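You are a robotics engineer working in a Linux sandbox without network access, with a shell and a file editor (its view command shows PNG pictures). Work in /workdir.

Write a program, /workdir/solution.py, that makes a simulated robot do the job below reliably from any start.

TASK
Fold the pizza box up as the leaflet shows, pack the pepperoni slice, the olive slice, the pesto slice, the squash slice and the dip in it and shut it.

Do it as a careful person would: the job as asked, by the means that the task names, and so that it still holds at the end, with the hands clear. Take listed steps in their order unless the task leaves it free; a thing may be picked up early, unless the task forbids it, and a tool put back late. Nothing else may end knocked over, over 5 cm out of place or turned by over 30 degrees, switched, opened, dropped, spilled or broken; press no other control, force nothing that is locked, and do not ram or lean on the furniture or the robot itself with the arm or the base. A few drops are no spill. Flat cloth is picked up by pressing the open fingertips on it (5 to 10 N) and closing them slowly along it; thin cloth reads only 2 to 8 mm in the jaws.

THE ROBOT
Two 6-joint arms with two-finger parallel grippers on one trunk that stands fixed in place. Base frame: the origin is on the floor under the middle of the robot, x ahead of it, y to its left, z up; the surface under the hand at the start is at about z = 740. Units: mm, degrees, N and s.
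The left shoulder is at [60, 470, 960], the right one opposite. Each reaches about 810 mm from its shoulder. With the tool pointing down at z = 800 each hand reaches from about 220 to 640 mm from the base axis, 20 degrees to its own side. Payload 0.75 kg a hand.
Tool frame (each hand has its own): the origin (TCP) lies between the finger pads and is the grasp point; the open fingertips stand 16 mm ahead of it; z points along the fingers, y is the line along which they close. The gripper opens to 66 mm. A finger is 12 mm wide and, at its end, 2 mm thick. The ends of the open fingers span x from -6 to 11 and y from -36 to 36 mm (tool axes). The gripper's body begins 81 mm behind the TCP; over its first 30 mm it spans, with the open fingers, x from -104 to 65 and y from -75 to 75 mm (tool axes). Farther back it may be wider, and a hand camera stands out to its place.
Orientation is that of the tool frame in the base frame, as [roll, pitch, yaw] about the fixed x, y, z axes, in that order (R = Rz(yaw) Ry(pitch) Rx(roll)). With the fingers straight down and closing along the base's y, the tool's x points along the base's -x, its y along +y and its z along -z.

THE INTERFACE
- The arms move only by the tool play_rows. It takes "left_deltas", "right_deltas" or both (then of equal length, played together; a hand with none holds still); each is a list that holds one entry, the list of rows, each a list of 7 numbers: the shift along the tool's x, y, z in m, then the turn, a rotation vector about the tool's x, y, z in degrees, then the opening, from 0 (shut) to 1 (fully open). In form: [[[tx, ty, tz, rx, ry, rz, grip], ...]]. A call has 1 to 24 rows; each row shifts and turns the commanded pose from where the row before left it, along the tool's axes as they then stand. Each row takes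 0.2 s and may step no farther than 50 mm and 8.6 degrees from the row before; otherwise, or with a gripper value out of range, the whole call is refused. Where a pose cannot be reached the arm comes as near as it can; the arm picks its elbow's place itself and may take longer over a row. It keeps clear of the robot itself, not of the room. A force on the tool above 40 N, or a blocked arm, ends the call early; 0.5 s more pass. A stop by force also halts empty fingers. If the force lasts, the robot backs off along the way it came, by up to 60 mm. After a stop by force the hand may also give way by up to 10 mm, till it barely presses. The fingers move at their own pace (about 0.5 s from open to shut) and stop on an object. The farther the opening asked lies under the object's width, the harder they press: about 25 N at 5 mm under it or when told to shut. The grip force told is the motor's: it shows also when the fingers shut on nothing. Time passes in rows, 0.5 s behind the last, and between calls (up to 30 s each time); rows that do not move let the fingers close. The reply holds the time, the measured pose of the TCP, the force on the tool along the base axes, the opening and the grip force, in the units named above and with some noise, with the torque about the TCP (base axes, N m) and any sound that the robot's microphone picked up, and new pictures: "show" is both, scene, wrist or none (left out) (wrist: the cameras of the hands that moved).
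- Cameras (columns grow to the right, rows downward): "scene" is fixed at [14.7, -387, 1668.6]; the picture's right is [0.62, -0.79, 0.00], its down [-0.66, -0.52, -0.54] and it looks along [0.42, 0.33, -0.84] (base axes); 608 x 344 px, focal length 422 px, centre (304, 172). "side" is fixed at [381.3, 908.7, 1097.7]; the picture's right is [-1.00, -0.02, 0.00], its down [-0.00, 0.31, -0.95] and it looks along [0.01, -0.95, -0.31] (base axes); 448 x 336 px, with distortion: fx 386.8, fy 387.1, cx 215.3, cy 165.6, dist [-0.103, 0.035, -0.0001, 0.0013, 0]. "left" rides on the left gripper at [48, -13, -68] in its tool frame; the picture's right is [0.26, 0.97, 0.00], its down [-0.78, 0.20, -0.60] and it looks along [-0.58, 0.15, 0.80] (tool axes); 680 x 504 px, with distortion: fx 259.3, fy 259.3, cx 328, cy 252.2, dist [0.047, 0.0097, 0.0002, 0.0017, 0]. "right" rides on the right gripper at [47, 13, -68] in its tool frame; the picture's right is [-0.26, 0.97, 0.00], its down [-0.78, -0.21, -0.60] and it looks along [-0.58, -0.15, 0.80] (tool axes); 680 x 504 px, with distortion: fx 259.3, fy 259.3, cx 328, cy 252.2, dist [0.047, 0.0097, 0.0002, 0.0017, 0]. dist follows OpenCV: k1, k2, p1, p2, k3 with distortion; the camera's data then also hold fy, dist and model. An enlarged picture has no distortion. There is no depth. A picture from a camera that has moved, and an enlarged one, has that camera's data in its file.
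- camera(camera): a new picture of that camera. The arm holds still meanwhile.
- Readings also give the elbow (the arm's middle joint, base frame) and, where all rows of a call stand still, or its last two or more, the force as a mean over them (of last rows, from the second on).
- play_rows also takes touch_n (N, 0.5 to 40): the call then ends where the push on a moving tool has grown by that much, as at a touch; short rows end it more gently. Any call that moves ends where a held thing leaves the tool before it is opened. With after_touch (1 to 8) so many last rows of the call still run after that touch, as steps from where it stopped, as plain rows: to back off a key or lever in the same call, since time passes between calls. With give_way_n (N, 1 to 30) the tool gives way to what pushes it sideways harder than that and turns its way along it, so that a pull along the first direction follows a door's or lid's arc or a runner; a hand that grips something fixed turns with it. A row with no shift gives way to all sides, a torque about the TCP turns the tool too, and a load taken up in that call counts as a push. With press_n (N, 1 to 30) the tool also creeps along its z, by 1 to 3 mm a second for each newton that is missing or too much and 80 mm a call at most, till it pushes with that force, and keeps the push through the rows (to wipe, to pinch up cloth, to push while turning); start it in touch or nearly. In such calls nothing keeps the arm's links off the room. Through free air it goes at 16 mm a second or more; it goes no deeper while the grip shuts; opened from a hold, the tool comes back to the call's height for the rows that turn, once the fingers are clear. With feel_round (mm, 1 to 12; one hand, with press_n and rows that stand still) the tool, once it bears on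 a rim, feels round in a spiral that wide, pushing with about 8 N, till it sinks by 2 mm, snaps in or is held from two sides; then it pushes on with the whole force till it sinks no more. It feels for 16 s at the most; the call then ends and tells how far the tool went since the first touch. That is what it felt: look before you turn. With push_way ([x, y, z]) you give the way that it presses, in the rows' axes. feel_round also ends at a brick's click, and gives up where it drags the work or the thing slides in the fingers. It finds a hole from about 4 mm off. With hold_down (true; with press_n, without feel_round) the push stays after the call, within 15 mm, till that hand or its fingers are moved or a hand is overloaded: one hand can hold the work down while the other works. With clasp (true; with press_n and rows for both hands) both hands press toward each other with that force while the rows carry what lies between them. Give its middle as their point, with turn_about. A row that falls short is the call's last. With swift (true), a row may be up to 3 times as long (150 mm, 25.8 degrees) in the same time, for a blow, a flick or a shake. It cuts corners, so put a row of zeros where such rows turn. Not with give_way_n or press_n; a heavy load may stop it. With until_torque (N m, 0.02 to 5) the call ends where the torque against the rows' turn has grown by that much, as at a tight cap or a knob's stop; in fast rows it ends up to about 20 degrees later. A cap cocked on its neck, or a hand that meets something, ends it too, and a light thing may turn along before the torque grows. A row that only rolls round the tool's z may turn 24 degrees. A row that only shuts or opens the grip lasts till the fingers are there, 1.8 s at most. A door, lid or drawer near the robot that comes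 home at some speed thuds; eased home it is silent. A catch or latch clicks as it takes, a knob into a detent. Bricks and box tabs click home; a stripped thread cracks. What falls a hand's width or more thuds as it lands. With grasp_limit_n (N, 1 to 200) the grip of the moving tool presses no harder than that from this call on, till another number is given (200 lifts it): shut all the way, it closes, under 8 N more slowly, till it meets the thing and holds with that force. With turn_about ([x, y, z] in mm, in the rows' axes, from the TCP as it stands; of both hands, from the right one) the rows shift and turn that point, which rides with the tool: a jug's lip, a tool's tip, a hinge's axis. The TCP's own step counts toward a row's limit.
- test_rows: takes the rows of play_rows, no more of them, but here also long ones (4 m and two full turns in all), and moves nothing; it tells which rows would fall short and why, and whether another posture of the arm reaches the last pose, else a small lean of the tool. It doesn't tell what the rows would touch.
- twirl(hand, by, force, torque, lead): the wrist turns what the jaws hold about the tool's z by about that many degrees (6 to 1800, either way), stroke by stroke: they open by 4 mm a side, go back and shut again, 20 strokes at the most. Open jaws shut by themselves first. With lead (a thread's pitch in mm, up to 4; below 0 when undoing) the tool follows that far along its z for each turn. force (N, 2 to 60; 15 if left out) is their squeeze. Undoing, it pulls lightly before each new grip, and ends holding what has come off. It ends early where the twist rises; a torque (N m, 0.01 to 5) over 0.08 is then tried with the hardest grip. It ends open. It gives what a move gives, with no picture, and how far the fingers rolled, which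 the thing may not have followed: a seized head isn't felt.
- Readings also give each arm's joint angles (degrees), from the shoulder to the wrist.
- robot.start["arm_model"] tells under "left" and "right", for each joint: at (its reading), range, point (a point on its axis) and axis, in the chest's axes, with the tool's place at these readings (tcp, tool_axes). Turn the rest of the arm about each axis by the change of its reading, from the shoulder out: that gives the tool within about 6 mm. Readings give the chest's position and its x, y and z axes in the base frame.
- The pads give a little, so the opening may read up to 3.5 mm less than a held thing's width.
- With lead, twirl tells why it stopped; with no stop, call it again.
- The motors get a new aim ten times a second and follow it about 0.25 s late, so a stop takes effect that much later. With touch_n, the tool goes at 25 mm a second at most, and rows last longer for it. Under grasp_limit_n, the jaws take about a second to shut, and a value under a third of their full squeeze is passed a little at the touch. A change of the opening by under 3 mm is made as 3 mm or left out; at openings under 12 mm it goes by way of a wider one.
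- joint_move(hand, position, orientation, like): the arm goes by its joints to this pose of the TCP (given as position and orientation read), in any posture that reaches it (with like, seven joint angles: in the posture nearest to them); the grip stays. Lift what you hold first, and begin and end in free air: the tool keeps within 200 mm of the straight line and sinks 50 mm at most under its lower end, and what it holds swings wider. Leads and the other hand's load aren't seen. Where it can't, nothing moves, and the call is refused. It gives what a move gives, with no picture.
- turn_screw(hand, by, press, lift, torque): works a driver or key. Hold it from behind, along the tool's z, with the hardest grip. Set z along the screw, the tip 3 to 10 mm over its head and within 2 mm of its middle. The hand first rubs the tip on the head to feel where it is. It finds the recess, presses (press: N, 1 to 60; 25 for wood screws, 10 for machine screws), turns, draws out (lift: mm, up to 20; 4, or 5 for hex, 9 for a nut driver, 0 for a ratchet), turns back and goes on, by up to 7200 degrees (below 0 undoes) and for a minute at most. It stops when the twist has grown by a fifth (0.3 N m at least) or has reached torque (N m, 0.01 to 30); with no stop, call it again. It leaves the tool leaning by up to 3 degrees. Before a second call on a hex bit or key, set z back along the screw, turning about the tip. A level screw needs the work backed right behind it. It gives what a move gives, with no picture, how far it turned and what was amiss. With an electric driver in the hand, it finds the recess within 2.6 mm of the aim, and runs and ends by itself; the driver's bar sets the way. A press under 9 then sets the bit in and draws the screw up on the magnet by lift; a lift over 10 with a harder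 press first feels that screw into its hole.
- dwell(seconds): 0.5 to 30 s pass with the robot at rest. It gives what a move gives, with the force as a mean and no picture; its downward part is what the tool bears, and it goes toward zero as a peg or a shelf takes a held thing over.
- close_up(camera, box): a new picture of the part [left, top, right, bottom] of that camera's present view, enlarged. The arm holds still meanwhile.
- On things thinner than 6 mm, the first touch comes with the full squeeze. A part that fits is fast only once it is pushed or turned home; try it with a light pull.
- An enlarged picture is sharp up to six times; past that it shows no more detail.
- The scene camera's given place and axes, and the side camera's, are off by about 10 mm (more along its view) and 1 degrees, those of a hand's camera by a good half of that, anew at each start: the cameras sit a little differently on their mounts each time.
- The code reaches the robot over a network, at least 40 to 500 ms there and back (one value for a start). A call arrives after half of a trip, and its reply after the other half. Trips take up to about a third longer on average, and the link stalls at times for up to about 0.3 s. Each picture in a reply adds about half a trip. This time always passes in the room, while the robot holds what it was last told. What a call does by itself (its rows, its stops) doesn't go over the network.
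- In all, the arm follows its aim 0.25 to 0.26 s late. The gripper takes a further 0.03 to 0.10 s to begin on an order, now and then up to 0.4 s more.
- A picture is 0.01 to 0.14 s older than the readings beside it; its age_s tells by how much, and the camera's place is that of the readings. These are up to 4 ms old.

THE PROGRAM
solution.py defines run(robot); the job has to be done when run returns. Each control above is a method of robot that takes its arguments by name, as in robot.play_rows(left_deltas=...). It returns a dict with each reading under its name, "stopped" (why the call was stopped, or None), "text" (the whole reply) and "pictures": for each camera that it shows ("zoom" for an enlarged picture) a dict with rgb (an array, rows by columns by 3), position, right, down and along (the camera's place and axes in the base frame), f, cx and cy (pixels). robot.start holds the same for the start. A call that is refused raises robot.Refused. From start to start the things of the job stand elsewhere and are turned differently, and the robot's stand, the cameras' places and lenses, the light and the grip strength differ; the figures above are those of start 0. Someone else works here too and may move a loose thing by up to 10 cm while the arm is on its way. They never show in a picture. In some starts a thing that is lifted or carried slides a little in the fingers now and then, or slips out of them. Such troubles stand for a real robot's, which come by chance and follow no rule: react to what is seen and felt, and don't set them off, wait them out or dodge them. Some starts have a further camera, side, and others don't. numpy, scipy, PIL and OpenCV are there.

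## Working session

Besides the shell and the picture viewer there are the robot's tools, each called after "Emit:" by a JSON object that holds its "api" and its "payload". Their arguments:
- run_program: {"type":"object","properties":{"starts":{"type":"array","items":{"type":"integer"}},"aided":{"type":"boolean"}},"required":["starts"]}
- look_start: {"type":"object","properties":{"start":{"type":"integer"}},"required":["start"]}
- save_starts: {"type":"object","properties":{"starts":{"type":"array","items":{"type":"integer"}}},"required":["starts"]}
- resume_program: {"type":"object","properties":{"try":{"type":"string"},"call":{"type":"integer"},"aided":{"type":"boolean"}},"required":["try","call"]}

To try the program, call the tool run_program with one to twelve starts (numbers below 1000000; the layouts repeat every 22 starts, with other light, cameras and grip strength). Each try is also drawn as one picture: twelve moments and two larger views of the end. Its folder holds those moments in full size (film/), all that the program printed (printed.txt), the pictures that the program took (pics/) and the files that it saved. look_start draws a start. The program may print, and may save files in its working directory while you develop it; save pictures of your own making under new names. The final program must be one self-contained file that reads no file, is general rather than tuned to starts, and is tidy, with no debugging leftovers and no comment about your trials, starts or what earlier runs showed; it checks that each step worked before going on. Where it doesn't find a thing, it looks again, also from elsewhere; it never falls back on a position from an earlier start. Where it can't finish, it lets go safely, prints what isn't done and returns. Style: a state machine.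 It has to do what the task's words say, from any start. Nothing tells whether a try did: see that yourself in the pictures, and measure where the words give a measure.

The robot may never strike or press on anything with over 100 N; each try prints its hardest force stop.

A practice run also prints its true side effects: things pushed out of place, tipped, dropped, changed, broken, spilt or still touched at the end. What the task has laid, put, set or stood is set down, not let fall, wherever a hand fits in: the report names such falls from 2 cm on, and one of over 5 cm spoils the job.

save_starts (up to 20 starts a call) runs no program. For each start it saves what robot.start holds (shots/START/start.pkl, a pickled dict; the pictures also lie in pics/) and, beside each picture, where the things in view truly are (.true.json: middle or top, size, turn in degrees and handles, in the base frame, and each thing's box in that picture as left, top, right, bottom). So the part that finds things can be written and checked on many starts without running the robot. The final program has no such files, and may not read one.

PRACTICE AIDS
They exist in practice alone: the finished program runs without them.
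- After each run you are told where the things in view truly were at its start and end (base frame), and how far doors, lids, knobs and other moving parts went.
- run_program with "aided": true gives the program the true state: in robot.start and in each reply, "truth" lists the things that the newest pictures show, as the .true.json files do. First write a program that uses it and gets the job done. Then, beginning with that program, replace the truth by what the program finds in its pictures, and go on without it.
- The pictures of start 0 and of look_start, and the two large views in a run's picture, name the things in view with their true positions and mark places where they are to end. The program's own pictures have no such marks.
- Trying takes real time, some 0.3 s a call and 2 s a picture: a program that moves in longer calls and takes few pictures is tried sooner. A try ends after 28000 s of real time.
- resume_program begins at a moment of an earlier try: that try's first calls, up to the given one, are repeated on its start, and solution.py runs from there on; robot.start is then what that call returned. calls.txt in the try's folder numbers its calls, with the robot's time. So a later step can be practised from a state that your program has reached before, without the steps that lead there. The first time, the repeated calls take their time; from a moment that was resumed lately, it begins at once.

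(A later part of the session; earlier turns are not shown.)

```bash
cd /workdir; cat src/f_fold.py src/h_job.py
```

```text
# ----------------------------------------------------------------- folding

OUTER, INNER_FINGER = 1, -1
HOLD_N, PINCH_N = 18.0, 16.0
KEPT_SHARE, SPRING = 0.6, 14.0  # a crease keeps this share of its fold beyond so many degrees
CREASE_STIFFNESS = 2.0  # N mm per degree, of a crease as long as the box


class Stance:
    """How a hand stands to a crease: x points out along the flat flap, y along the crease, z up."""

    def __init__(self, box, point, outward, facing, pitch=0.0):
        self.frame = box @ Frame(rot_z(outward), [*point, 0])
        facing = wrap(facing - outward)
        self.axes, self.outer = hand_axes(facing, facing + 180, pitch), -np.sign(facing)
        self.corner = 5 * abs(sin(pitch))

    def at(self, finger, x, z, roll=0.0, gap=OPEN, load=(0, 0, 0), y=0.0, jaw=None):
        """A waypoint for the outer or inner fingertip; a positive roll leans the hand outward."""
        return way(self.frame([x, y, z + self.corner]), self.frame.axes @ rot_y(roll) @ self.axes, gap,
                   finger * self.outer, self.frame.axes @ load, jaw)

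    def tip(self, arm, finger):
        return self.frame.inverse(arm.tip(finger * self.outer)) - [0, 0, self.corner]


def away(arm):
    """The facing that turns a hand's bulky side away from the other hand."""
    return -90.0 * arm.side


def pinch_up(rig, arm, stance, width, angle, squeeze):
    """Lift a flat flap by its edge, against the other fingertip pressed down behind the crease.

    The outer fingertip starts on the table; the hand rolls its weight onto the inner one while it closes.
    An edge that lies on the table slips early, so it is first lifted a little and eased down again:
    it then hovers, and the second pinch gets under it.
    """
    table, down, span = -CARD / 2, np.array([0, 0, -1.0]), min(OPEN, width + 16)
    rig.travel({arm: stance.at(OUTER, width + 5, 15, 4, span)}, 0)
    rig.settle(arm)
    for folds in ((3, 6, 8, 6, 3, 1, 0, -1), range(4, angle + 1, 4)):
        path = [stance.at(OUTER, width + out, table, 3.5, span, force * down)
                for out, force in ((3.5, 0), (3.5, 4), (-1, 4), (-1, PINCH_N))]
        for k in range(1, 8):
            roll, jaw = 3.5 - 0.55 * k, span - 2.4 * k
            gap = max(jaw, span - 8)
            path.append(stance.at(OUTER, width - 2, max(table, CARD / 2 - gap * sin(roll)), roll, gap, PINCH_N * down, jaw=jaw))
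        rig.move({arm: path}, step=6, rest=1, grasp_limit_n=10)
        NOTE("scan", arm, stance)
        pivot, gap = stance.tip(arm, INNER_FINGER)[0], arm.gap
        if arm.squeeze > 3:
            path = []
            for fold in folds:
                x, z = gap - width + width * cos(fold), width * sin(fold)
                roll = -np.degrees(np.arctan2(z, x))
                path.append(stance.at(INNER_FINGER, pivot, CARD / 2, roll, np.hypot(x, z), PINCH_N * down, jaw=gap - 12))
            rig.move({arm: path}, grasp_limit_n=squeeze)
            NOTE("pinch%d" % squeeze, arm, stance)
        rig.move({arm: [stance.at(INNER_FINGER, pivot, CARD / 2, roll, gap, jaw=arm.goal.jaw),
                        stance.at(INNER_FINGER, pivot, 4, roll, span), stance.at(INNER_FINGER, pivot, 5, roll, span)]})
    rig.move({arm: [stance.at(INNER_FINGER, pivot, 35, roll / 2)]}, step=15, swing=8)


def push_arc(stance, width, roll, fold, loaded=True):
    """The waypoint at which the outer finger holds a flap at this angle."""
    face, radius = 82.0 - roll, width - 16
    along, normal = np.array([cos(fold), 0, sin(fold)]), np.array([-sin(fold), 0, cos(fold)])
    if fold < face:
        under = min((width * sin(fold) + CARD / 2) / sin(face), 4 + 12 * fold / face)
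        tip, radius = width * along - under * np.array([cos(face), 0, sin(face)]), width
    else:
        tip = radius * along - CARD / 2 * normal
    load = CREASE_STIFFNESS * (0.4 * fold + 8) / radius * normal - 3 * max(0, 1 - fold / face) * along
    return stance.at(OUTER, tip[0], tip[2], roll, load=load * loaded)


def push_over(rig, arm, stance, width, roll, start, deepest, linger=0):
    """Get a fingertip under a raised flap and fold it over; returns how far it went."""
    first = push_arc(stance, width, roll, start, loaded=False)
    x, _, z = stance.frame.inverse(first.contact) - [0, 0, stance.corner]
    on_table = np.array([0, 0, -3.0 * (z < 1)])
    outside = max(x, width * cos(start) - (width * sin(start) - z) * sin(roll)) + 10
    rig.move({arm: [stance.at(OUTER, outside, z + 30, roll)]}, step=30, swing=8)
    path = [stance.at(OUTER, outside, z, roll, load=on_table), stance.at(OUTER, x + 2, z, roll, load=on_table)]
    path += [push_arc(stance, width, roll, fold) for fold in np.linspace(start, deepest, int((deepest - start) / 8) + 2)]
    rig.move({arm: path}, step=8, rest=1)
    if linger:
        rig.take(rig.robot.dwell(seconds=linger))
    x, _, z = stance.tip(arm, OUTER)
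    reached = np.degrees(np.arctan2(z, x)) + np.degrees(CARD / 2 / np.hypot(x, z))
    NOTE("over %.0f" % reached, arm, stance)
    path = [push_arc(stance, width, roll, fold, fold > 100) for fold in np.linspace(deepest, 80, 5)[1:]]
    rig.move({arm: path + [stance.at(OUTER, 20, width, roll), stance.at(OUTER, 25, width + 20, roll)]})
    return reached


def ear_point(end, fold, radius, off):
    """A point beside an ear, and the ear's outer normal; `end` is the sign of y toward which it sticks out."""
    along, normal = np.array([-sin(fold), end * cos(fold), 0]), np.array([cos(fold), end * sin(fold), 0])
    return radius * along + off * normal, normal


def start_ear(rig, arm, stance, end, start):
    """Push an ear round with the outer fingertip, low down so that its wall stays upright."""
    def at(fold, clear=0.0, z=8.0):
        (x, y, _), normal = ear_point(end, fold, 42, clear + 1 + 5 * sin(fold))
        return stance.at(OUTER, x, z, 12, load=-normal * (clear == 0) * (0.4 * fold + 8) / 42, y=y)

    path = [at(start, 10, 65), at(start, 10)] + [at(fold) for fold in np.linspace(start, 115, 9)[1:]]
    for k in range(0, len(path), 2):
        rig.move({arm: path[k:k + 2]}, step=12)
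        NOTE("ear1", arm, stance)
    rig.move({arm: [at(80, 1), at(50, 8), at(45, 8, 65)]}, step=20)


def wrap_ear(rig, arm, stance, end, start, final_gap, linger):
    """Sweep the inner finger round a half-folded ear, then squeeze the ear against its wall."""
    radius, height = 38.0, 22.0

    def at(fold, clear=0.0, z=height):
        (x, y, _), normal = ear_point(end, fold, radius, clear + np.interp(fold, [100, 165], [11, 1]))
        gap = np.clip(8 - x, 30 if fold < 100 else 16, OPEN)
        return stance.at(INNER_FINGER, x, z, 0, gap, -normal * (clear == 0) * (0.4 * fold + 8) / radius, y)

    path = [at(start, 10, 70), at(start, 10)] + [at(fold) for fold in np.linspace(start, 150, 7)[1:]]
    for k in range(0, len(path), 2):
        rig.move({arm: path[k:k + 2]}, step=12)
        NOTE("ear2", arm, stance)
    rig.move({arm: [stance.at(OUTER, CARD / 2, height, 0, final_gap, y=-end * radius)]}, step=12, rest=int(linger * 5),
             grasp_limit_n=12)
    NOTE("ear", arm, stance)
    rig.move({arm: [at(135), at(110, 0.1), at(85, 2), at(75, 4), at(75, 4, 70)]}, step=15)


def raise_front(rig, arm, stance):
    """Wedge the outer finger under the inner wall's raised edge and stand the front wall up."""
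    roll, table = 35, -CARD / 2
    rig.move({arm: [stance.at(OUTER, 118, 25, roll)]}, step=30, swing=8)
    path = [stance.at(OUTER, 118, table, roll, load=(0, 0, -3)), stance.at(OUTER, 100, table, roll, load=(0, 0, -3)),
            stance.at(OUTER, 85, 2, roll, load=(-1, 0, 0)), stance.at(OUTER, 50, 6, roll, load=(-1, 0, 1))]
    for fold in np.arange(20, 93, 12):
        normal = np.array([-sin(fold), 0, cos(fold)])
        path.append(stance.at(OUTER, 38 * cos(fold) + 1, 38 * sin(fold), np.interp(fold, [20, 92], [roll, 15]),
                              load=CREASE_STIFFNESS * (0.4 * fold + 8) / 38 * normal))
    for k in range(0, len(path), 2):
        rig.move({arm: path[k:k + 2]}, step=8)
        NOTE("front", arm, stance)
    rig.move({arm: [stance.at(OUTER, 25, 30, 25), stance.at(OUTER, 50, 30, 30), stance.at(OUTER, 85, 70, 20),
                    stance.at(OUTER, 90, 115, 20)]})


def brace_wall(rig, arm, stance, force):
    """Press one fingertip on the floor and draw a side wall upright with the other."""
    roll, load = -6.5, (0, 0, -force)
    rig.travel({arm: stance.at(INNER_FINGER, -47, 62, roll)}, 85)
    rig.move({arm: [stance.at(INNER_FINGER, -49, 25, roll), stance.at(INNER_FINGER, -54, 5, roll),
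                    stance.at(INNER_FINGER, -54, CARD / 2, roll), stance.at(INNER_FINGER, -54, CARD / 2, roll, load=load)]}, step=15)
    rig.move({arm: [stance.at(INNER_FINGER, -54, CARD / 2, roll, 55, load, jaw=46)]}, rest=4, grasp_limit_n=5)
    NOTE("brace", arm, stance)


def unbrace_wall(rig, arm, stance):
    rig.move({arm: [stance.at(INNER_FINGER, -54, CARD / 2, -6.5, 55), stance.at(INNER_FINGER, -54, 4, -6.5),
                    stance.at(INNER_FINGER, -49, 20, -3), stance.at(INNER_FINGER, -47, 70, 0)]})


def crease_moment(fold):
    """What a crease as long as the box takes at this angle when it is first folded, in N mm."""
    return np.interp(fold, [0, 15, 40, 90], [0, 150, 150, 90])


def roll_inner_wall(rig, arm, stance, start):
    """Push the inner wall over the top and down with the inner finger, and squeeze it against the front wall."""
    def at(front, top, inner, radius, roll):
        angles = np.cumsum([front, top, inner])
        normal = np.array([-sin(angles[2]), 0, cos(angles[2])])
        x, _, z = [50.5, 5.8, radius] @ np.stack([cos(angles), 0 * angles, sin(angles)], 1) - normal
        x += 2 * np.clip((200 - angles[2]) / 40, 0, 1)
        gap = np.clip((8 - x) / cos(roll), 14, OPEN) if inner > 25 else OPEN
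        moment = crease_moment(inner) if inner > 25 else 20 if top < 10 else crease_moment(top) * radius / (radius + 5)
        return stance.at(INNER_FINGER, x, z, roll, gap, normal * moment / radius)

    stages = ((90, 8, 10, 16, 20), (92, 20, 18, 16, 20), (92, 40, 20, 16, 20), (92, 60, 20, 17, 20),
              (92, 80, 22, 18, 20), (91, 98, 24, 19, 18),
              (90, 98, 35, 20, 15), (90, 98, 48, 21, 12), (90, 95, 60, 22, 8), (90, 92, 75, 23, 4))
    outside = 50.5 * cos(start[0]) + 57 * cos(sum(start)) + 16
    path = [stance.at(INNER_FINGER, outside, z, 20) for z in (110, 66)] + [at(*stage) for stage in stages]
    for target in path:
        rig.move({arm: [target]}, step=10)
    NOTE("wrap", arm, stance)
    rig.move({arm: [double_wall(stance, 0)]}, rest=8, grasp_limit_n=20)
    NOTE("home", arm, stance)


def double_wall(stance, jaw, roll=0.0):
    """The waypoint at which the fingers lie either side of the doubled front wall."""
    return stance.at(0, -2.9, 26, roll, max(jaw, 7), jaw=jaw)


def square_wall(rig, arm, stance):
    """Push a side wall upright, so that it settles as steeply as its crease allows."""
    rig.travel({arm: stance.at(OUTER, 24, 62, 0, 60)}, 80)
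    rig.move({arm: [stance.at(OUTER, 22, 30, 0, 60), stance.at(OUTER, -1.5, 30, 0, 60, (-1.5, 0, 0))]}, step=15)
    NOTE("square", arm, stance)
    rig.move({arm: [stance.at(OUTER, 18, 30, 0, 60), stance.at(OUTER, 18, 70, 0, 60)]}, step=10)




WALL_HEIGHT, LID_LENGTH = 50.8, 183.0


def lift_lid(rig, arm, stance, flap):
    """Take the lid by its flap and lift it so far that the back crease keeps it off the table."""
    def at(lift, jaw, radius=22.0):
        lean, reach = min(lift + flap, 120), WALL_HEIGHT + LID_LENGTH
        return stance.at(0, reach * cos(lift) + radius * cos(lean), reach * sin(lift) + radius * sin(lean), 90 - lean, jaw)

    rig.travel({arm: at(0, 36, 70)}, 85)
    rig.move({arm: [at(0, 36)]}, step=15)
    rig.move({arm: [at(0, 0)]}, rest=5, grasp_limit_n=12)
    NOTE("gripped", arm, stance)
    rig.move({arm: [at(lift, 0) for lift in range(5, 56, 5)]})
    rig.take(rig.robot.dwell(seconds=8))
    NOTE("lifted", arm, stance)
    rig.move({arm: [at(lift, 0) for lift in (48, 40, 32, 24, 18)] + [at(18, 36)] * 3 + [at(18, 36, 70)]})


def behind_lid(stance, wall, lid, radius, off=0.0, force=0.0):
    """The waypoint at which the shut fingertips bear on the lid's outer face, `radius` from the lid's crease."""
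    along, normal = np.array([cos(wall + lid), 0, sin(wall + lid)]), np.array([-sin(wall + lid), 0, cos(wall + lid)])
    x, _, z = WALL_HEIGHT * np.array([cos(wall), 0, sin(wall)]) + radius * along - (CARD / 2 + 2 + off) * normal
    return stance.at(0, x, z, 45, 3, force * normal)


def get_under_lid(rig, arm, stance, wall, lid):
    """Bring the shut fingertips from behind to under the lid's far end."""
    under = behind_lid(stance, wall, lid, 158, 8)
    outside = way(behind_lid(stance, wall, lid, 225, 12).tip, under.axes, 3)
    rig.travel({arm: raised(outside, TABLE_Z + 15)}, 135)
    rig.move({arm: [raised(target, TABLE_Z + 8) for target in (outside, behind_lid(stance, wall, lid, 158, 22))]}, step=15)
    NOTE("under", arm, stance)


def stand_lid_up(rig, arm, stance, wall):
    """Push the lid up from behind till the back wall stands against the ears."""
    rig.move({arm: [behind_lid(stance, angle, 0, 158, force=0.8) for angle in np.linspace(wall, 90, 13)]
              + [behind_lid(stance, 90, 7, 155, force=0.8)]}, rest=5)
    NOTE("upright", arm, stance)


def let_lid_down(rig, arm, stance):
    rig.move({arm: [behind_lid(stance, wall, 0, 158) for wall in range(84, 19, -8)] + [behind_lid(stance, 20, 0, 230, 10)]})


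def before_flap(box, lid, flap, radius, off=0.0, force=0.0):
    """The waypoint at which the open fingertips bear on the outer face of the lid's flap, from in front."""
    lean = lid + flap
    along, normal = np.array([0, -sin(lean), cos(lean)]), np.array([0, -cos(lean), -sin(lean)])
    crease = np.array([0, 95.7 - LID_LENGTH * sin(lid), WALL_HEIGHT + LID_LENGTH * cos(lid)])
    return before_box(box, crease + radius * along - (CARD / 2 + off) * normal, force * normal)


def before_box(box, point, load=(0, 0, 0)):
    """The waypoint at which the open fingertips' foremost edge is at this point, the hand leaning to the front."""
    axes = box.axes @ hand_axes(-90, 90, 38)
    return way(box(point) - 5 * axes[:, 0], axes, load=box.axes @ load)
# ------------------------------------------------------------------ the job

BLANK_STATION = Frame(origin=[405, 70, FLOOR_Z])
BOX_STATION = Frame(origin=[395, -60, FLOOR_Z])
BOARD_ZONE = np.array(list(product(range(150, 750, 20), range(-550, -160, 20), (TABLE_Z, TABLE_Z + 25))))
DOUBLE_WALL = ("front wall", "wall top", "inner wall")
LATCHED = DOUBLE_WALL + ("far side", "near side", "far front ear", "near front ear")
Flap = namedtuple("Flap", "point outward width facing pitch roll view hold least rest deepest station")
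SQUEEZES = (10, 12, 8, 13, 10, 6)
FLAPS = {
    "far side": Flap((91.3, 60), 0, 50.3, -90, (0, -18), 15, -30, (-12, -55), 79, 86, 141, (402, 70)),
    "near side": Flap((-91.3, 68), 180, 50.3, -90, (0, -8), 15, -30, (12, -55), 79, 86, 141, (422, 70)),
< truncated lines 281-291 >
...ig = Rig(robot)
        self.left, self.right = self.rig.left, self.rig.right
        scene = Picture(robot.start["pictures"]["scene"])
        self.place, self.angles = search_blank(scene), {}
        self.latched = False

    # -- seeing

    def see(self, arm, guesses):
        """Update the box from a picture; `guesses` maps creases to the angles they may have.

        Returns the box's frame as this hand has to take it.
        """
        picture = self.rig.look(arm)
        picture.block(picture.frame.inverse(BOARD_ZONE))
        loose = [name for name, panel in PANELS.items() if panel.parent in guesses]
        hinges = {**{name: 1.5 for name in self.angles if not (self.latched and name in LATCHED)},
                  **{name: 5.0 for name in loose}, **{name: 12.0 for name in guesses}}
        options = [{**self.angles, **dict(zip(guesses, angles))} for angles in product(*guesses.values())]
        fit = best_fit(fit_box(picture, self.place, angles, (0.3, 1.5), (3, 8), hinges, (24, 14, 8, 4, 3, 3))
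                       for angles in options)
        SEEN(self, arm, picture, fit)
        if not fit or len(fit.agree) < max(20, 0.3 * len(fit.expected)):
            raise Trouble("the box is not where it was")
        self.place, self.angles = fit.place, fit.angles
        return fit.seen

    # -- holding and moving the box

    def press_pose(self, arm, box, spot, height=0.0, load=(0, 0, 0)):
        facing, tilt = away(arm), 20.0 if arm is self.left else 30.0 if box([*spot, 0])[1] > -60 else 15.0
        return way(box([*spot, CARD / 2 + 5 * sin(tilt) + height]), box.axes @ hand_axes(facing, -facing, tilt), load=load)

    def hold(self, arm, spot, force=HOLD_N):
        self.rig.travel({arm: self.press_pose(arm, self.place, spot, 60)})
        self.rig.move({arm: [self.press_pose(arm, self.place, spot, 6), self.press_pose(arm, self.place, spot),
                             self.press_pose(arm, self.place, spot, load=-force * UP)]}, step=15)
        NOTE("hold", arm)

    def let_go(self, arm):
        self.rig.move({arm: [raised(arm.goal, 0), raised(arm.goal, TABLE_Z + 70)]})

    def back_off(self, arm):
        self.let_go(arm)
        self.rig.move({arm: [way(arm.goal.tip + [0, -90 * arm.side, 30], arm.goal.axes)]}, step=40)

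    def park(self, arm):
        if norm(arm.goal.tip - station(arm, *PARKED).tip) > 10:
            self.rig.travel({arm: station(arm, *PARKED)})

    def drag(self, arm, spot, goal):
        """Slide the box to a place under pressed fingertips; it turns only while it slides, so turns go in a zigzag."""
        def there():
            return norm((goal.origin - self.place.origin) / [7, 15, 99]) < 1 and abs(goal.yaw - self.place.yaw) < 3

        for attempt in range(5):
            if attempt == 0 and there():
                return True
            self.park(self.right if arm is self.left else self.left)
            self.rig.travel({arm: self.press_pose(arm, self.place, spot, 110)})
            self.see(arm, {})
            if there():
                return True
            self.hold(arm, spot, 10)
            start, end = (self.press_pose(arm, box, spot, load=-10 * UP) for box in (self.place, goal))
            legs = 1 + int(np.clip(7 * abs(goal.yaw - self.place.yaw) - norm(end.tip - start.tip) + 25, 0, 280) // 35)
            stops = [between(start, end, k / legs) for k in range(legs + 1)]
            for k in range(1, legs):
                stops[k] = way(stops[k].tip + [0, 20 * (-1)**k, 0], stops[k].axes)
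            path = []
            for a, b in zip(stops, stops[1:]):
                load = 4.2 * (b.tip - a.tip) / max(norm(b.tip - a.tip), 10) - 10 * UP
                path += [way(a.tip, a.axes, load=load), way(b.tip, b.axes, load=load)]
            self.rig.move({arm: path}, step=10, swing=3, rest=1)
            axes = rot_z(self.place.yaw + wrap(Frame(arm.tcp.axes[:, [1, 0, 2]]).yaw - self.place.yaw, 180))
            self.place = Frame(axes, [*(arm.tip() - axes @ [*spot, 0])[:2], FLOOR_Z])
            self.rig.move({arm: [way(arm.tip() + UP * height, arm.goal.axes) for height in (0, 30)]})
        return False

    # -- steps

    def survey(self):
        rig, survey = self.rig, Survey([self.left, self.right], self.place)
        rig.jump(self.right, station(self.right, *PARKED))
        rig.jump(self.left, station(self.left, *SURVEY[0]))
        for arm in (self.left, self.right):
            for view in SURVEY:
                rig.travel({arm: station(arm, *view)})
                survey.add(arm, arm.joints, rig.look(arm))
            self.park(arm)
        good = survey.finish()
        self.place = survey.place
        LOG(list(good.values()), self.left.offsets, self.right.offsets)
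        return min(good.values()) >= 4

    def place_blank(self):
        return self.drag(self.left, (0, 60), BLANK_STATION)

    def fold_flap(self, name):
        rig, arm, flap = self.rig, self.left, FLAPS[name]

        def stance(box, pitch):
            return Stance(box, flap.point, flap.outward, flap.facing, pitch)

        def hover(pitch):
            rig.travel({arm: stance(self.place, pitch).at(0, flap.view, 85)}, 85)

        def look(pitch, *angles):
            hover(pitch)
            return stance(self.see(arm, {name: angles}), pitch)

        if not self.drag(self.left, (0, 40), Frame(origin=[*flap.station, FLOOR_Z])):
            return False
        for squeeze in SQUEEZES + (None,):
            near = look(flap.pitch[0], self.angles.get(name, 0) + 3)
            if self.angles[name] > 7:
                break
            if squeeze is None:
                return False
            pinch_up(rig, arm, near, flap.width, 36, squeeze)
        hover(flap.pitch[1])
        self.hold(self.right, flap.hold)
        near = look(flap.pitch[1], self.angles[name])
        depth = flap.rest / KEPT_SHARE + SPRING
        for _ in range(3):
            start = self.angles[name]
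            reached = push_over(rig, arm, near, flap.width, flap.roll, start, min(flap.deepest, depth), 8 * (depth > flap.deepest))
            near = look(flap.pitch[1], KEPT_SHARE * (reached - SPRING), start)
            if self.angles[name] > flap.least:
                break
            depth += min(12, (flap.rest - self.angles[name]) / KEPT_SHARE)
        self.back_off(self.right)
        return self.angles[name] > flap.least

    def fold_ear(self, name):
        rig, side, end = self.rig, 1 if "far" in name else -1, 1 if "back" in name else -1
        arm, other = (self.left, self.right) if end > 0 else (self.right, self.left)

        def stance(box, height):
            u = 91.3 + height * cos(self.angles[PANELS[name].parent])
            return Stance(box, (side * u, end * 92.8), 90 - 90 * side, away(arm), 15 + 10 * (side > 0))

        def look(*angles):
            rig.travel({arm: stance(self.place, 0).at(0, -25, 95)}, 80)
            return self.see(arm, {name: angles, PANELS[name].parent: [self.angles[PANELS[name].parent]]})

        if not other.goal.load.any():
            rig.travel({arm: stance(self.place, 0).at(0, -25, 95)}, 80)
            self.hold(other, (0, -end * 45))
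        seen = look(self.angles.get(name, 0))
        if self.angles[name] < 35:
            start_ear(rig, arm, stance(seen, 8), end * side, self.angles[name])
            seen = look(55, self.angles[name])
        if self.angles[name] >= 35:
            wrap_ear(rig, arm, stance(seen, 22), end * side, self.angles[name], 15, 1)
            look(85, self.angles[name])
        return self.angles[name] > 78

    def front_stance(self, guesses):
        arm = self.right
        self.rig.travel({arm: Stance(self.place, (0, -95.7), -90, 0).at(0, 70, 125)}, 80)
        return Stance(self.see(arm, guesses), (0, -95.7), -90, 0)

    def raise_front_wall(self):
        rig, arm = self.rig, self.right
        near = self.front_stance({})
        for squeeze in SQUEEZES + (None,):
            raised_by = self.angles.get("inner wall", 0) + self.angles.get("wall top", 0)
            if raised_by > 7:
                break
            if squeeze is None:
                return False
            pinch_up(rig, arm, Stance(near.frame, (53.4, 0), 0, 90, -18), 51.9, 40, squeeze)
            near = self.front_stance({"inner wall": [7], "wall top": [2]})
        raise_front(rig, arm, near)
        self.front_stance({"front wall": [45, 0], "inner wall": [8], "wall top": [3]})
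        return self.angles["front wall"] > 30

    def tuck_inner_wall(self):
        rig, left, right = self.rig, self.left, self.right
        square_wall(rig, right, Stance(self.place, (91.3, -50), 0, -90, 25))
        rig.travel({right: Stance(self.place, (0, -95.7), -90, 0).at(0, 70, 125)}, 80)
        self.let_go(left)
        rig.travel({left: Stance(self.place, (-91.3, 40), 180, 90, 15).at(0, -25, 95)}, 80)
        side = Stance(self.see(left, {}), (-91.3, 40), 180, 90, 15)
        brace_wall(rig, left, side, 22)
        front = Stance(self.front_stance({"near side": [91]}).frame, (0, 12), 0, 90)
        roll_inner_wall(rig, right, front, [self.angles[name] for name in DOUBLE_WALL])
        unbrace_wall(rig, left, side)
        self.angles.update({"front wall": 90, "wall top": 72, "inner wall": 108, "far side": 89, "near side": 91})
        self.press_tabs_home(front)
        rig.move({right: [double_wall(front, 30), raised(double_wall(front, 30), TABLE_Z + 80)]})
        self.park(right)
        self.see(left, {"front wall": [90, 50], "wall top": [90, 45], "inner wall": [90, 60]})
        if self.angles["front wall"] < 80:
            return False
        self.angles.update(dict.fromkeys(LATCHED, 90))
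        self.latched = True
        return True

    def press_tabs_home(self, front):
        """Press on the squeezed wall's top and ease the squeeze, till the tabs click into their slots."""
        rig, left, right = self.rig, self.left, self.right

        def top(box, v, z, force=0.0):
            return way(box([-68, v, z]), box.axes @ hand_axes(-90, -5, 30), 4, load=-force * UP, jaw=3)

        clear = self.place([-40, 90, 100])
        rig.move({left: [way(clear, left.goal.axes), way(clear, top(self.place, 0, 0).axes)]}, swing=8, by_joints=True)
        rig.move({left: [top(self.place, -10, 100)]}, rest=1)
        rig.check(left)
        box = self.see(left, {})
        for v in (-91, -93, -88):
            rig.move({left: [top(box, v, 85), top(box, v, 63)]}, rest=1)
            rig.settle(left)
            heard = rig.move({left: [top(box, v, 54.5), top(box, v, 54.5, 27)]}, step=4, rest=2)["text"]
            NOTE("press", left)
            for jaw, roll in ((0, -7), (10, -7), (10, 0)):
                heard += rig.move({right: [double_wall(front, jaw, roll)]}, swing=3, rest=3)["text"]
                NOTE("eased", right, front)
            rig.move({left: [top(box, v, 54.5), top(box, v, 70)]}, step=10)
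            if "click" in heard:
                break
            rig.move({right: [double_wall(front, 0)]}, rest=6, grasp_limit_n=25)
        rig.move({left: [top(box, -10, 100)]})

    def lid_view(self, guesses):
        self.rig.travel({self.left: way(self.place([-90, 250, 230]), self.place.axes @ hand_axes(0, -90, 15), 3)}, 0)
        return Stance(self.see(self.left, guesses), (0, 95.7), 90, 0)

    def lid_height(self):
        return panel_frames(self.angles)["lid"]([0, 329.5, 0])[2]

    def raise_back_wall(self):
        rig, left = self.rig, self.left
        rig.travel({left: Stance(self.place, (0, 95.7), 90, 0).at(0, 200, 95)}, 85)
        self.hold(self.right, (0, -30), 12)
        stance = Stance(self.see(left, {"lid flap": [self.angles["lid flap"]]}), (0, 95.7), 90, 0)
        if self.lid_height() < 8:
            lift_lid(rig, left, stance, self.angles["lid flap"])
            self.lid_view({"back wall": [12, 0]})
        if self.lid_height() >= 8:
            get_under_lid(rig, left, stance, self.angles["back wall"], self.angles["lid"])
            stand_lid_up(rig, left, stance, self.angles["back wall"])
            let_lid_down(rig, left, stance)
            self.lid_view({"back wall": [28, 38, self.angles["back wall"]]})
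        self.let_go(self.right)
        return self.lid_height() > 75

    def shut_lid(self):
        rig, left, right = self.rig, self.left, self.right
        rig.travel({right: before_box(self.place, (0, -100, 110))})
        box = self.see(right, {})
        stance = self.lid_view({"back wall": [self.angles["back wall"]]})
        rig.move({right: [before_box(box, (0, -112, 70)), before_box(box, (0, -108, 28)), before_box(box, (0, -98.5, 28))]}, step=15)
        NOTE("stop", right)
        get_under_lid(rig, left, stance, self.angles["back wall"], self.angles["lid"])
        stand_lid_up(rig, left, stance, self.angles["back wall"])

        def push(lid, force=1.0):
            return behind_lid(stance, 90, lid, np.interp(lid, [7, 65], [155, 130]), force=force)

        for lids in ((14, 21), (28, 35, 42), (49, 56, 62)):
            rig.move({left: [push(lid) for lid in lids]})
            NOTE("lid", left, stance)
        flap = self.angles["lid flap"]
        rig.move({right: [before_box(box, (0, -120, 35)), before_flap(box, 66, flap, 35, 14)]})
        rig.move({left: [push(66)], right: [before_flap(box, 66, flap, 35, 3)]}, rest=1)
        NOTE("ready", left, stance)
        for lid, fold, radius, force in ((68, flap + 8, 34, 1.5), (70, 92, 32, 2.3), (72.5, 104, 28, 3), (76, 106, 20, 3), (80, 104, 14, 3)):
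            rig.move({left: [push(lid, 1 + force / 2)], right: [before_flap(box, lid, fold, radius, 0, force)]}, step=6)
            NOTE("tuck l", left, stance); NOTE("tuck r", right); LOG(tbox())
        rig.move({right: [before_box(box, (0, -115, 75)), before_box(box, (0, -150, 110))]})
        NOTE("free", left, stance)
        rig.move({left: [push(85, 1.5), push(90, 1.5), push(90, 10)]}, step=6, rest=10)
        NOTE("home", left, stance)
        rig.move({left: [push(90, 0), push(80, 0), push(60, 0)]}, step=8)
        NOTE("off", left, stance)
        rig.take(rig.robot.dwell(seconds=10))
        self.see(right, {"back wall": [90], "lid": [90, 75, 50], "lid flap": [90, 75]})
        return True

    def swap(self):
        self.back_off(self.right)
        return True


STATES = {
    "survey": (Job.survey,),
    "near side": (Job.fold_flap, "near side"),
    "far side": (Job.fold_flap, "far side"),
    "far back ear": (Job.fold_ear, "far back ear"),
    "near back ear": (Job.fold_ear, "near back ear"),
    "swap": (Job.swap,),
    "far front ear": (Job.fold_ear, "far front ear"),
    "near front ear": (Job.fold_ear, "near front ear"),
    "front wall": (Job.raise_front_wall,),
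    "inner wall": (Job.tuck_inner_wall,),
    "near wing": (Job.fold_flap, "near wing"),
    "far wing": (Job.fold_flap, "far wing"),
    "lid flap": (Job.fold_flap, "lid flap"),
    "back wall": (Job.raise_back_wall,),
    "shut": (Job.shut_lid,),
}
```

```bash
cd /workdir; sed -n 1,26p src/h_job.py; cat dev/build.py dev/x_dev.py dev/lg.sh dev/mock.py dev/off.py dev/ed.py
```

```text
# ------------------------------------------------------------------ the job

BLANK_STATION = Frame(origin=[405, 70, FLOOR_Z])
BOX_STATION = Frame(origin=[395, -60, FLOOR_Z])
BOARD_ZONE = np.array(list(product(range(150, 750, 20), range(-550, -160, 20), (TABLE_Z, TABLE_Z + 25))))
DOUBLE_WALL = ("front wall", "wall top", "inner wall")
LATCHED = DOUBLE_WALL + ("far side", "near side", "far front ear", "near front ear")
Flap = namedtuple("Flap", "point outward width facing pitch roll view hold least rest deepest station")
SQUEEZES = (10, 12, 8, 13, 10, 6)
FLAPS = {
    "far side": Flap((91.3, 60), 0, 50.3, -90, (0, -18), 15, -30, (-12, -55), 79, 86, 141, (402, 70)),
    "near side": Flap((-91.3, 68), 180, 50.3, -90, (0, -8), 15, -30, (12, -55), 79, 86, 141, (422, 70)),
    "far wing": Flap((86.2, 285), 0, 44.1, -90, (0, -12), 15, -50, (-15, 168), 82, 86, 170, (398, -65)),
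    "near wing": Flap((-86.2, 290), 180, 44.1, -90, (0, -4), 15, -50, (-5, 168), 82, 86, 170, (412, -65)),
    "lid flap": Flap((0, 329.5), 90, 43.0, 0, (0, 0), 25, -30, (0, 168), 66, 72, 168, (402, -65)),
}


class Job:
    """The steps of the job, with what is known of the box."""

    def __init__(self, robot):
        self.rig = Rig(robot)
        self.left, self.right = self.rig.left, self.rig.right
        scene = Picture(robot.start["pictures"]["scene"])
        self.place, self.angles = search_blank(scene), {}
# usage: build.py [run[:start]/call] [from=state] [until=state] [tries=n] [extra=file]
import sys,glob,os,base64
o=dict(a.split('=') for a in sys.argv[1:] if '=' in a); ck=''
for a in sys.argv[1:]:
    if '=' not in a:
        r,c=a.split('/'); r,*st=r.split(':'); f=glob.glob(f'/workdir/runs/{int(r):03d}_*'+(f'start{st[0]}' if st else '')+f'/ck{int(c):03d}.pkl')[0]; ck=base64.b64encode(open(f,'rb').read()).decode(); print(f)
s=''.join(open(f'/workdir/src/{n}').read() for n in sorted(os.listdir('/workdir/src')) if n.endswith('.py') and n[0]<'z')
s+=open('/workdir/dev/x_dev.py').read()+f"\nCKPT={ck!r}; FROM={o.get('from')!r}; UNTIL={o.get('until')!r}; TRIES={o.get('tries',2)}\n"
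if 'extra' in o: s+=open('/workdir/dev/'+o['extra']).read()
compile(s,'s','exec'); open('/workdir/solution.py','w').write(s)
import pickle, io, base64, zlib, time, traceback
np.set_printoptions(precision=1,suppress=True,linewidth=200)
TRUTH={}; DEV={'n':0,'t':0,'k':0}
LOGF=open('log.txt','w')
def LOG(*a): print('[%d]'%DEV['n'],*a,file=LOGF,flush=True)
def short(n): return n.replace('pizza box ','').replace('left','near').replace('right','far').replace('lid wing','wing')
def abbr(n): return {'far wing':'fg','near wing':'ng'}.get(n) or abbr0(n)
def abbr0(n): return ''.join(w[0] for w in n.split()) if ' ' in n else n
def tang(fresh=True): return ' '.join('%s=%.4g'%(abbr(n),t['now']) for n,t in TRUTH.items() if abs(t.get('now',0))>.6 and (not fresh or t['_n']==DEV['tn']))
def tbox():
    t=TRUTH.get('pizza box'); return (t['centre'][:2],t['yaw'],t['tilt']) if t else None
class Spy:
    def __init__(s,r): s.r=r; s.start=r.start; s.Refused=r.Refused; s.note(r.start)
    def note(s,r):
        if r.get('truth'): DEV['tn']=DEV['n']
        for t in r.get('truth',[]): TRUTH[short(t['name'])]=dict(t,_n=DEV['n'])
        DEV.update({h:np.array(r[h+'_ft_force']).round() for h in('left','right') if h+'_ft_force' in r})
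        DEV['t']=r.get('time_s',DEV['t']); DEV.setdefault('tn',0)
    def __getattr__(s,k):
        def f(**kw):
            r=getattr(s.r,k)(**kw); DEV['n']+=1; s.note(r)
            x=[l for l in r['text'].split('\n') if l and not l.startswith(('time_s','left_','right_','chest','left joints','right joints'))]
            if k=='play_rows' and x: LOG('  TEXT',x)
            return r
        return f
def NOTE(tag,arm,st=None):
    if st is None: LOG(' ',tag,arm.tip(),'miss',arm.tip()-arm.goal.tip,'gap',arm.gap,arm.squeeze,'F',DEV[arm.name],'|',tang()); return
    LOG(' ',tag,'o',st.tip(arm,1),'i',st.tip(arm,-1),'miss',st.frame.axes.T@(arm.tip()-arm.goal.tip),'gap',arm.gap,arm.squeeze,'F',DEV[arm.name],'|',tang())
def SEEN(job,arm,p,fit):
    DEV['k']+=1
    img=np.ascontiguousarray(p.rgb.clip(0,255).astype(np.uint8))
    pickle.dump((p.frame.axes,p.frame.origin,arm.mount.axes,arm.mount.origin,arm.gap,job.place.axes,job.place.origin,job.angles,{k:dict(v) for k,v in TRUTH.items()}),open('v%03d.pkl'%DEV['n'],'wb'))
    if fit:
        pts=p.frame.inverse(fit.seen(rim_points(fit.angles)))
        for (x,y),z in zip(p.project(pts),pts[:,2]):
            if z>15 and abs(x)<2000 and abs(y)<2000: cv2.circle(img,(int(round(x)),int(round(y))),1,(0,255,0),-1)
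        LOG(' see',arm.name[0],len(fit.agree),len(fit.expected),fit.place.origin[:2],'%.1f'%fit.place.yaw,' '.join('%s=%.0f'%(abbr(n),a) for n,a in fit.angles.items()),'| T',tbox(),tang())
    cv2.imwrite('v%03d.jpg'%DEV['n'],img[...,::-1])
class P(pickle.Pickler):
    def persistent_id(s,o):
        if isinstance(o,Spy): return 'robot'
        if isinstance(o,type) and globals().get(o.__name__) is o and o.__module__==Frame.__module__: return o.__name__
def run(robot):
    spy=Spy(robot); names=list(STATES)
    if CKPT and robot.start['time_s']>1:
        class U(pickle.Unpickler):
            def persistent_load(s,k): return spy if k=='robot' else globals()[k]
        job,state,DEV['n'],T=U(io.BytesIO(base64.b64decode(CKPT))).load(); TRUTH.update(T); i=names.index(FROM or state); globals().get('PATCH',lambda j:0)(job)
    else: job=Job(spy); i=0
    tries=0
    while i<len(names):
        n=names[i]; P(open('ck%03d.pkl'%DEV['n'],'wb')).dump((job,n,DEV['n'],TRUTH)); LOG('STATE',n,'t=%.0f'%DEV['t'])
        try: ok=STATES[n][0](job,*STATES[n][1:])
        except Exception as e: LOG([(f.name,f.lineno) for f in traceback.extract_tb(e.__traceback__)],repr(e)[:200]); print('EXC',n,repr(e)[:200]); break
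        LOG('END',n,ok,tang(False),tbox())
        if ok:
            i+=1; tries=0
            if n==UNTIL: break
        else:
            tries+=1
            if tries>=TRIES: print('FAILED',n); break
    P(open('ck%03d.pkl'%DEV['n'],'wb')).dump((job,names[min(i,len(names)-1)],DEV['n'],TRUTH))
    LOG('lag',job.left.lag.T.round(2).tolist(),job.right.lag.T.round(2).tolist())
    print('calls',DEV['n'],tang(False))
#!/bin/bash
# lg.sh [run-dir-glob] [keep-regex of angle names] : compact log
d=${1:-$(ls -d /workdir/runs/* | tail -1)}; [ -d "$d" ] || d=$(ls -d /workdir/runs/$1* | tail -1)
python3 - "$d" "${2:-}" <<'P'
import sys,re
keep=sys.argv[2].split(',') if sys.argv[2] else None
for l in open(sys.argv[1]+'/log.txt'):
    l=l.rstrip()
    if '] lag' in l: continue
    if keep and ' END ' not in l: l=re.sub(r'\b(\w+)=-?[\d.]+ ?',lambda m:m.group(0) if m.group(1) in keep+['t'] else '',l)
    print(re.sub(r' +',' ',l).replace('[ ','[').replace(' ]',']')[:240])
P
exec(open('off.py').read())
import itertools
def NOTE(*a): pass
def LOG(*a): pass
def SEEN(*a): pass
def tbox(): pass
s=start_of(8)
class R:
    start=s
    class Refused(Exception): pass
    dwell=staticmethod(lambda **k:None)
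BODY=np.array([[x,y,z] for x,Y in((-104,25),(-60,25),(-25,75),(0,75),(25,75),(65,75),(65,0)) for y in(-Y,0,Y) for z in(-81,-111)],float)
BOXP=np.array([[x,y,z] for x in np.linspace(-104,65,8) for y in np.linspace(-75,75,7) for z in(-81,-111,-150)],float)
stat={}
def rec(k,v,mx=True):
    d=stat.setdefault(cur,{}); d[k]=(max if mx else min)(d.get(k,v),v)
aim0=Arm.aim
def aim(self,t):
    p=aim0(self,t); self.joints=self.wanted; self.gap=max(t.jaw,56 if t.load[2]<-15 and t.jaw<60 else 0); self.squeeze=10
    rec('miss',norm(self.tip()-t.tip)); rec('reach'+self.name[0],norm(self.tcp([0,0,-WRIST_TO_TCP])-self.shoulder)); rec('q6',abs(self.wanted[5])); rec('q5',abs(self.wanted[4]),False)
    b=self.tcp(BODY); rec('xmin',b[:,0].min(),False); rec('xmax',b[:,0].max()); rec('zmin',b[:,2].min()-740,False)
    o=job.left if self is job.right else job.right
    q=o.tcp.inverse(self.tcp(BOXP)); d=np.linalg.norm(np.maximum(0,np.maximum([-104,-75,-150]-q,q-[65,75,-81])),axis=1).min(); rec('hands',d,False)
    return p
Arm.aim=aim
def play(self,poses,rest,options):
    n=len(next(iter(poses.values())))-1+rest; d=stat.setdefault(cur,{}); d['rows']=d.get('rows',0)+n
    for a,p in poses.items(): a.command=p[-1][0]
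    return {'text':''}
Rig.play=play; Arm.learn=lambda s:None
def see(self,arm,guesses):
    self.angles.update({k:v[0]+5*(0<v[0]<7)+10*(v[0]>60) for k,v in guesses.items()}); self.angles.setdefault('lid',0); return self.place
Job.see=see
Rig.take=lambda s,r:r
def drag(self,arm,spot,goal):
    self.place=corrected(goal,[0,0,float(sys.argv[3]) if len(sys.argv)>3 else 0,float(sys.argv[1]),float(sys.argv[2]),0]); return True
Job.drag=drag
job=Job(R); cur='init'
for a in(job.left,job.right): w=station(a,*PARKED); a.wanted=a.solve(w); a.aim(w)
job.place=corrected(BLANK_STATION,[0,0,float(sys.argv[3]) if len(sys.argv)>3 else 0,float(sys.argv[1]),float(sys.argv[2]),0])
DEV={'left':0,'right':0}
if os.environ.get('X'): exec(open(os.environ['X']).read())
if os.path.exists('mock_x.py'): exec(open('mock_x.py').read())
for cur in list(STATES)[1:]:
    ok=STATES[cur][0](job,*STATES[cur][1:]); print('%-15s'%cur,ok,' '.join('%s=%.0f'%kv for kv in stat.get(cur,{}).items()))
import pickle,sys,glob,json,time
from PIL import Image
import os
exec(''.join(open(f'/workdir/src/{n}').read() for n in sorted(os.listdir('/workdir/src')) if n.endswith('.py') and n[0]<'z'))
np.set_printoptions(precision=1,suppress=True,linewidth=200)
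def rundir(n,st=None): return glob.glob(f'/workdir/runs/{int(n):03d}_*'+(f'start{st}' if st is not None else ''))[0]
def picdata(f):
    d=json.load(open(f[:-4]+'.json')); d['rgb']=np.array(Image.open(f).convert('RGB')); return d
def start_of(n): return pickle.load(open(f'/workdir/shots/{n}/start.pkl','rb'))
def overlay(p,frame,angles={},col=(0,255,0),img=None):
    img=np.ascontiguousarray(p.rgb.clip(0,255).astype(np.uint8)) if img is None else img
    pts=p.frame.inverse(frame(rim_points(angles)))
    for (x,y),z in zip(p.project(pts),pts[:,2]):
        if z>15 and abs(x)<2000 and abs(y)<2000: cv2.circle(img,(int(round(x)),int(round(y))),1,col,-1)
    return img
def sheet(ims,cols,w,fn='/tmp/m.png'):
    ims=[cv2.resize(im,(w,int(im.shape[0]*w/im.shape[1])),interpolation=cv2.INTER_AREA) for im in ims]
    h=max(i.shape[0] for i in ims); rows=(len(ims)+cols-1)//cols; W=np.zeros((rows*h,cols*w,3),np.uint8)
    for k,i in enumerate(ims): W[k//cols*h:k//cols*h+i.shape[0],k%cols*w:k%cols*w+w]=i
    Image.fromarray(W).save(fn)
def sub(f,a,b,n=1):
    f='/workdir/src/'+f if '/' not in f else f
    s=open(f).read(); assert s.count(a)>=1,(f,a); assert n==0 or s.count(a)==1,('multi',f,a); open(f,'w').write(s.replace(a,b))
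def cut(f,a,b,new):
    f='/workdir/src/'+f if '/' not in f else f
    s=open(f).read(); i=s.index(a); j=s.index(b,i) if b else len(s); open(f,'w').write(s[:i]+new+s[j:])
```

```bash
cd /workdir; ls runs | tail -12; ls runs/049_start8 runs/049_start8/film; ls start0/pics shots/8 shots/8/pics; cat shots/8/pics/000_scene.true.json | head -c 3000
```

```text
038_start8
039_start8
040_start8
041_start8
042_start8
043_start8
044_start8
045_start8
046_start8
047_start8
048_start8
049_start8
runs/049_start8:
calls.txt
ck510.pkl
ck529.pkl
ck552.pkl
film
film.png
log.txt
pics
printed.txt
solution.py
v514.jpg
v514.pkl
v522.jpg
v522.pkl
v528.jpg
v528.pkl
v531.jpg
v531.pkl
v533.jpg
v533.pkl
v552.jpg
v552.pkl

runs/049_start8/film:
00_1134s.png
01_1134s.png
02_1134s.png
03_1195s.png
04_1195s.png
05_1195s.png
06_1195s.png
07_1195s.png
08_1195s.png
09_1245s.png
10_1245s.png
11_1245s.png
shots/8:
pics
start.pkl

shots/8/pics:
000_left.json
000_left.png
000_left.true.json
000_right.json
000_right.png
000_right.true.json
000_scene.json
000_scene.png
000_scene.true.json
000_side.json
000_side.png
000_side.true.json

start0/pics:
000_left.json
000_left.png
000_right.json
000_right.png
000_scene.json
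000_scene.png
000_side.json
000_side.png
{"time_s": 0.0, "things": [{"name": "pizza box", "centre": [355.0, 49.0, 741.0], "size": [182.0, 191.0, 2.0], "yaw": 3.0, "tilt": 0, "foot_top_z": [740.0, 742.0], "box": [277, 164, 353, 222]}, {"name": "pepperoni slice", "centre": [326.0, -290.0, 759.0], "size": [52.0, 70.0, 18.0], "yaw": -89.0, "tilt": 0, "foot_top_z": [750.0, 768.0], "box": [347, 119, 365, 133]}, {"name": "pizza box inside", "top": [355.0, 50.0, 742.0], "size": [156.0, 156.0], "yaw": 3.0}, {"name": "olive slice", "centre": [332.0, -380.0, 759.0], "size": [52.0, 70.0, 18.0], "yaw": -88.0, "tilt": 0, "foot_top_z": [750.0, 768.0], "box": [360, 108, 369, 119]}, {"name": "pesto slice", "centre": [434.0, -284.0, 759.0], "size": [52.0, 70.0, 18.0], "yaw": -84.0, "tilt": 0, "foot_top_z": [750.0, 768.0], "box": [315, 115, 336, 128]}, {"name": "squash slice", "centre": [440.0, -374.0, 759.0], "size": [52.0, 70.0, 18.0], "yaw": -88.0, "tilt": 0, "foot_top_z": [750.0, 768.0], "box": [321, 102, 342, 115]}, {"name": "dip", "centre": [539.0, -323.0, 760.0], "size": [51.0, 51.0, 21.0], "yaw": -87.0, "tilt": 0, "foot_top_z": [750.0, 771.0], "box": [297, 104, 310, 115]}, {"name": "pizza box left front ear", "centre": [245.0, -78.0, 741.0], "handles": [[256.0, -100.0, 741.0]], "moves": "turns", "axis": [-1.0, -0.05, 0.0], "pivot": [243.0, -49.0, 741.0], "now": -0.0, "shut_open": [90.0, 0.0], "box": [354, 164, 370, 179]}, {"name": "pizza box front wall", "centre": [361.0, -72.0, 741.0], "moves": "turns", "axis": [-1.0, -0.05, 0.0], "pivot": [360.0, -47.0, 741.0], "now": -0.0, "shut_open": [90.0, 0.0], "box": [298, 154, 356, 175]}, {"name": "pizza box left side", "centre": [239.0, 44.0, 741.0], "moves": "turns", "axis": [-0.05, 1.0, 0.0], "pivot": [264.0, 45.0, 741.0], "now": 0.0, "shut_open":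 [90.0, 0.0], "box": [338, 176, 368, 225]}, {"name": "pizza box wall top", "centre": [362.0, -100.0, 741.0], "moves": "turns", "axis": [-1.0, -0.05, 0.0], "pivot": [362.0, -97.0, 741.0], "now": -0.0, "shut_open": [90.0, 0.0], "box": [304, 153, 355, 165]}, {"name": "pizza box inner wall", "centre": [363.0, -128.0, 741.0], "handles": [[364.0, -145.0, 741.0]], "moves": "turns", "axis": [-1.0, -0.05, 0.0], "pivot": [362.0, -103.0, 741.0], "now": -0.0, "shut_open": [90.0, 0.0], "box": [305, 145, 357, 164]}, {"name": "pizza box right front ear", "centre": [477.0, -68.0, 741.0], "handles": [[474.0, -91.0, 741.0]], "moves": "turns", "axis": [-1.0, -0.05, 0.0], "pivot": [477.0, -38.0, 741.0], "now": -0.0, "shut_open": [90.0, 0.0], "box": [284, 151, 303, 164]}, {"name": "pizza box right side", "centre": [472.0, 54.0, 741.0], "moves": "turns", "axis": [0.05, -1.0, 0.0], "pivot": [447.0, 53.0, 741.0], "now": 0.0, "shut_open": [90.0, 0.0], "box": [261, 161, 298, 205]}, {"name": "pizza box left back ear", "centre": [234.0, 164.0, 741.0], "handles": [[243.0, 185.0, 741.0]], "moves": "turns", "axis": [1.0, 0.05, 0.0], "pivot": [234.0, 136.0, 741.0], "now": 0.0, "shut_open": [90.0, 0.0], "box": [334, 221, 356, 242]}, {"name": 
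```

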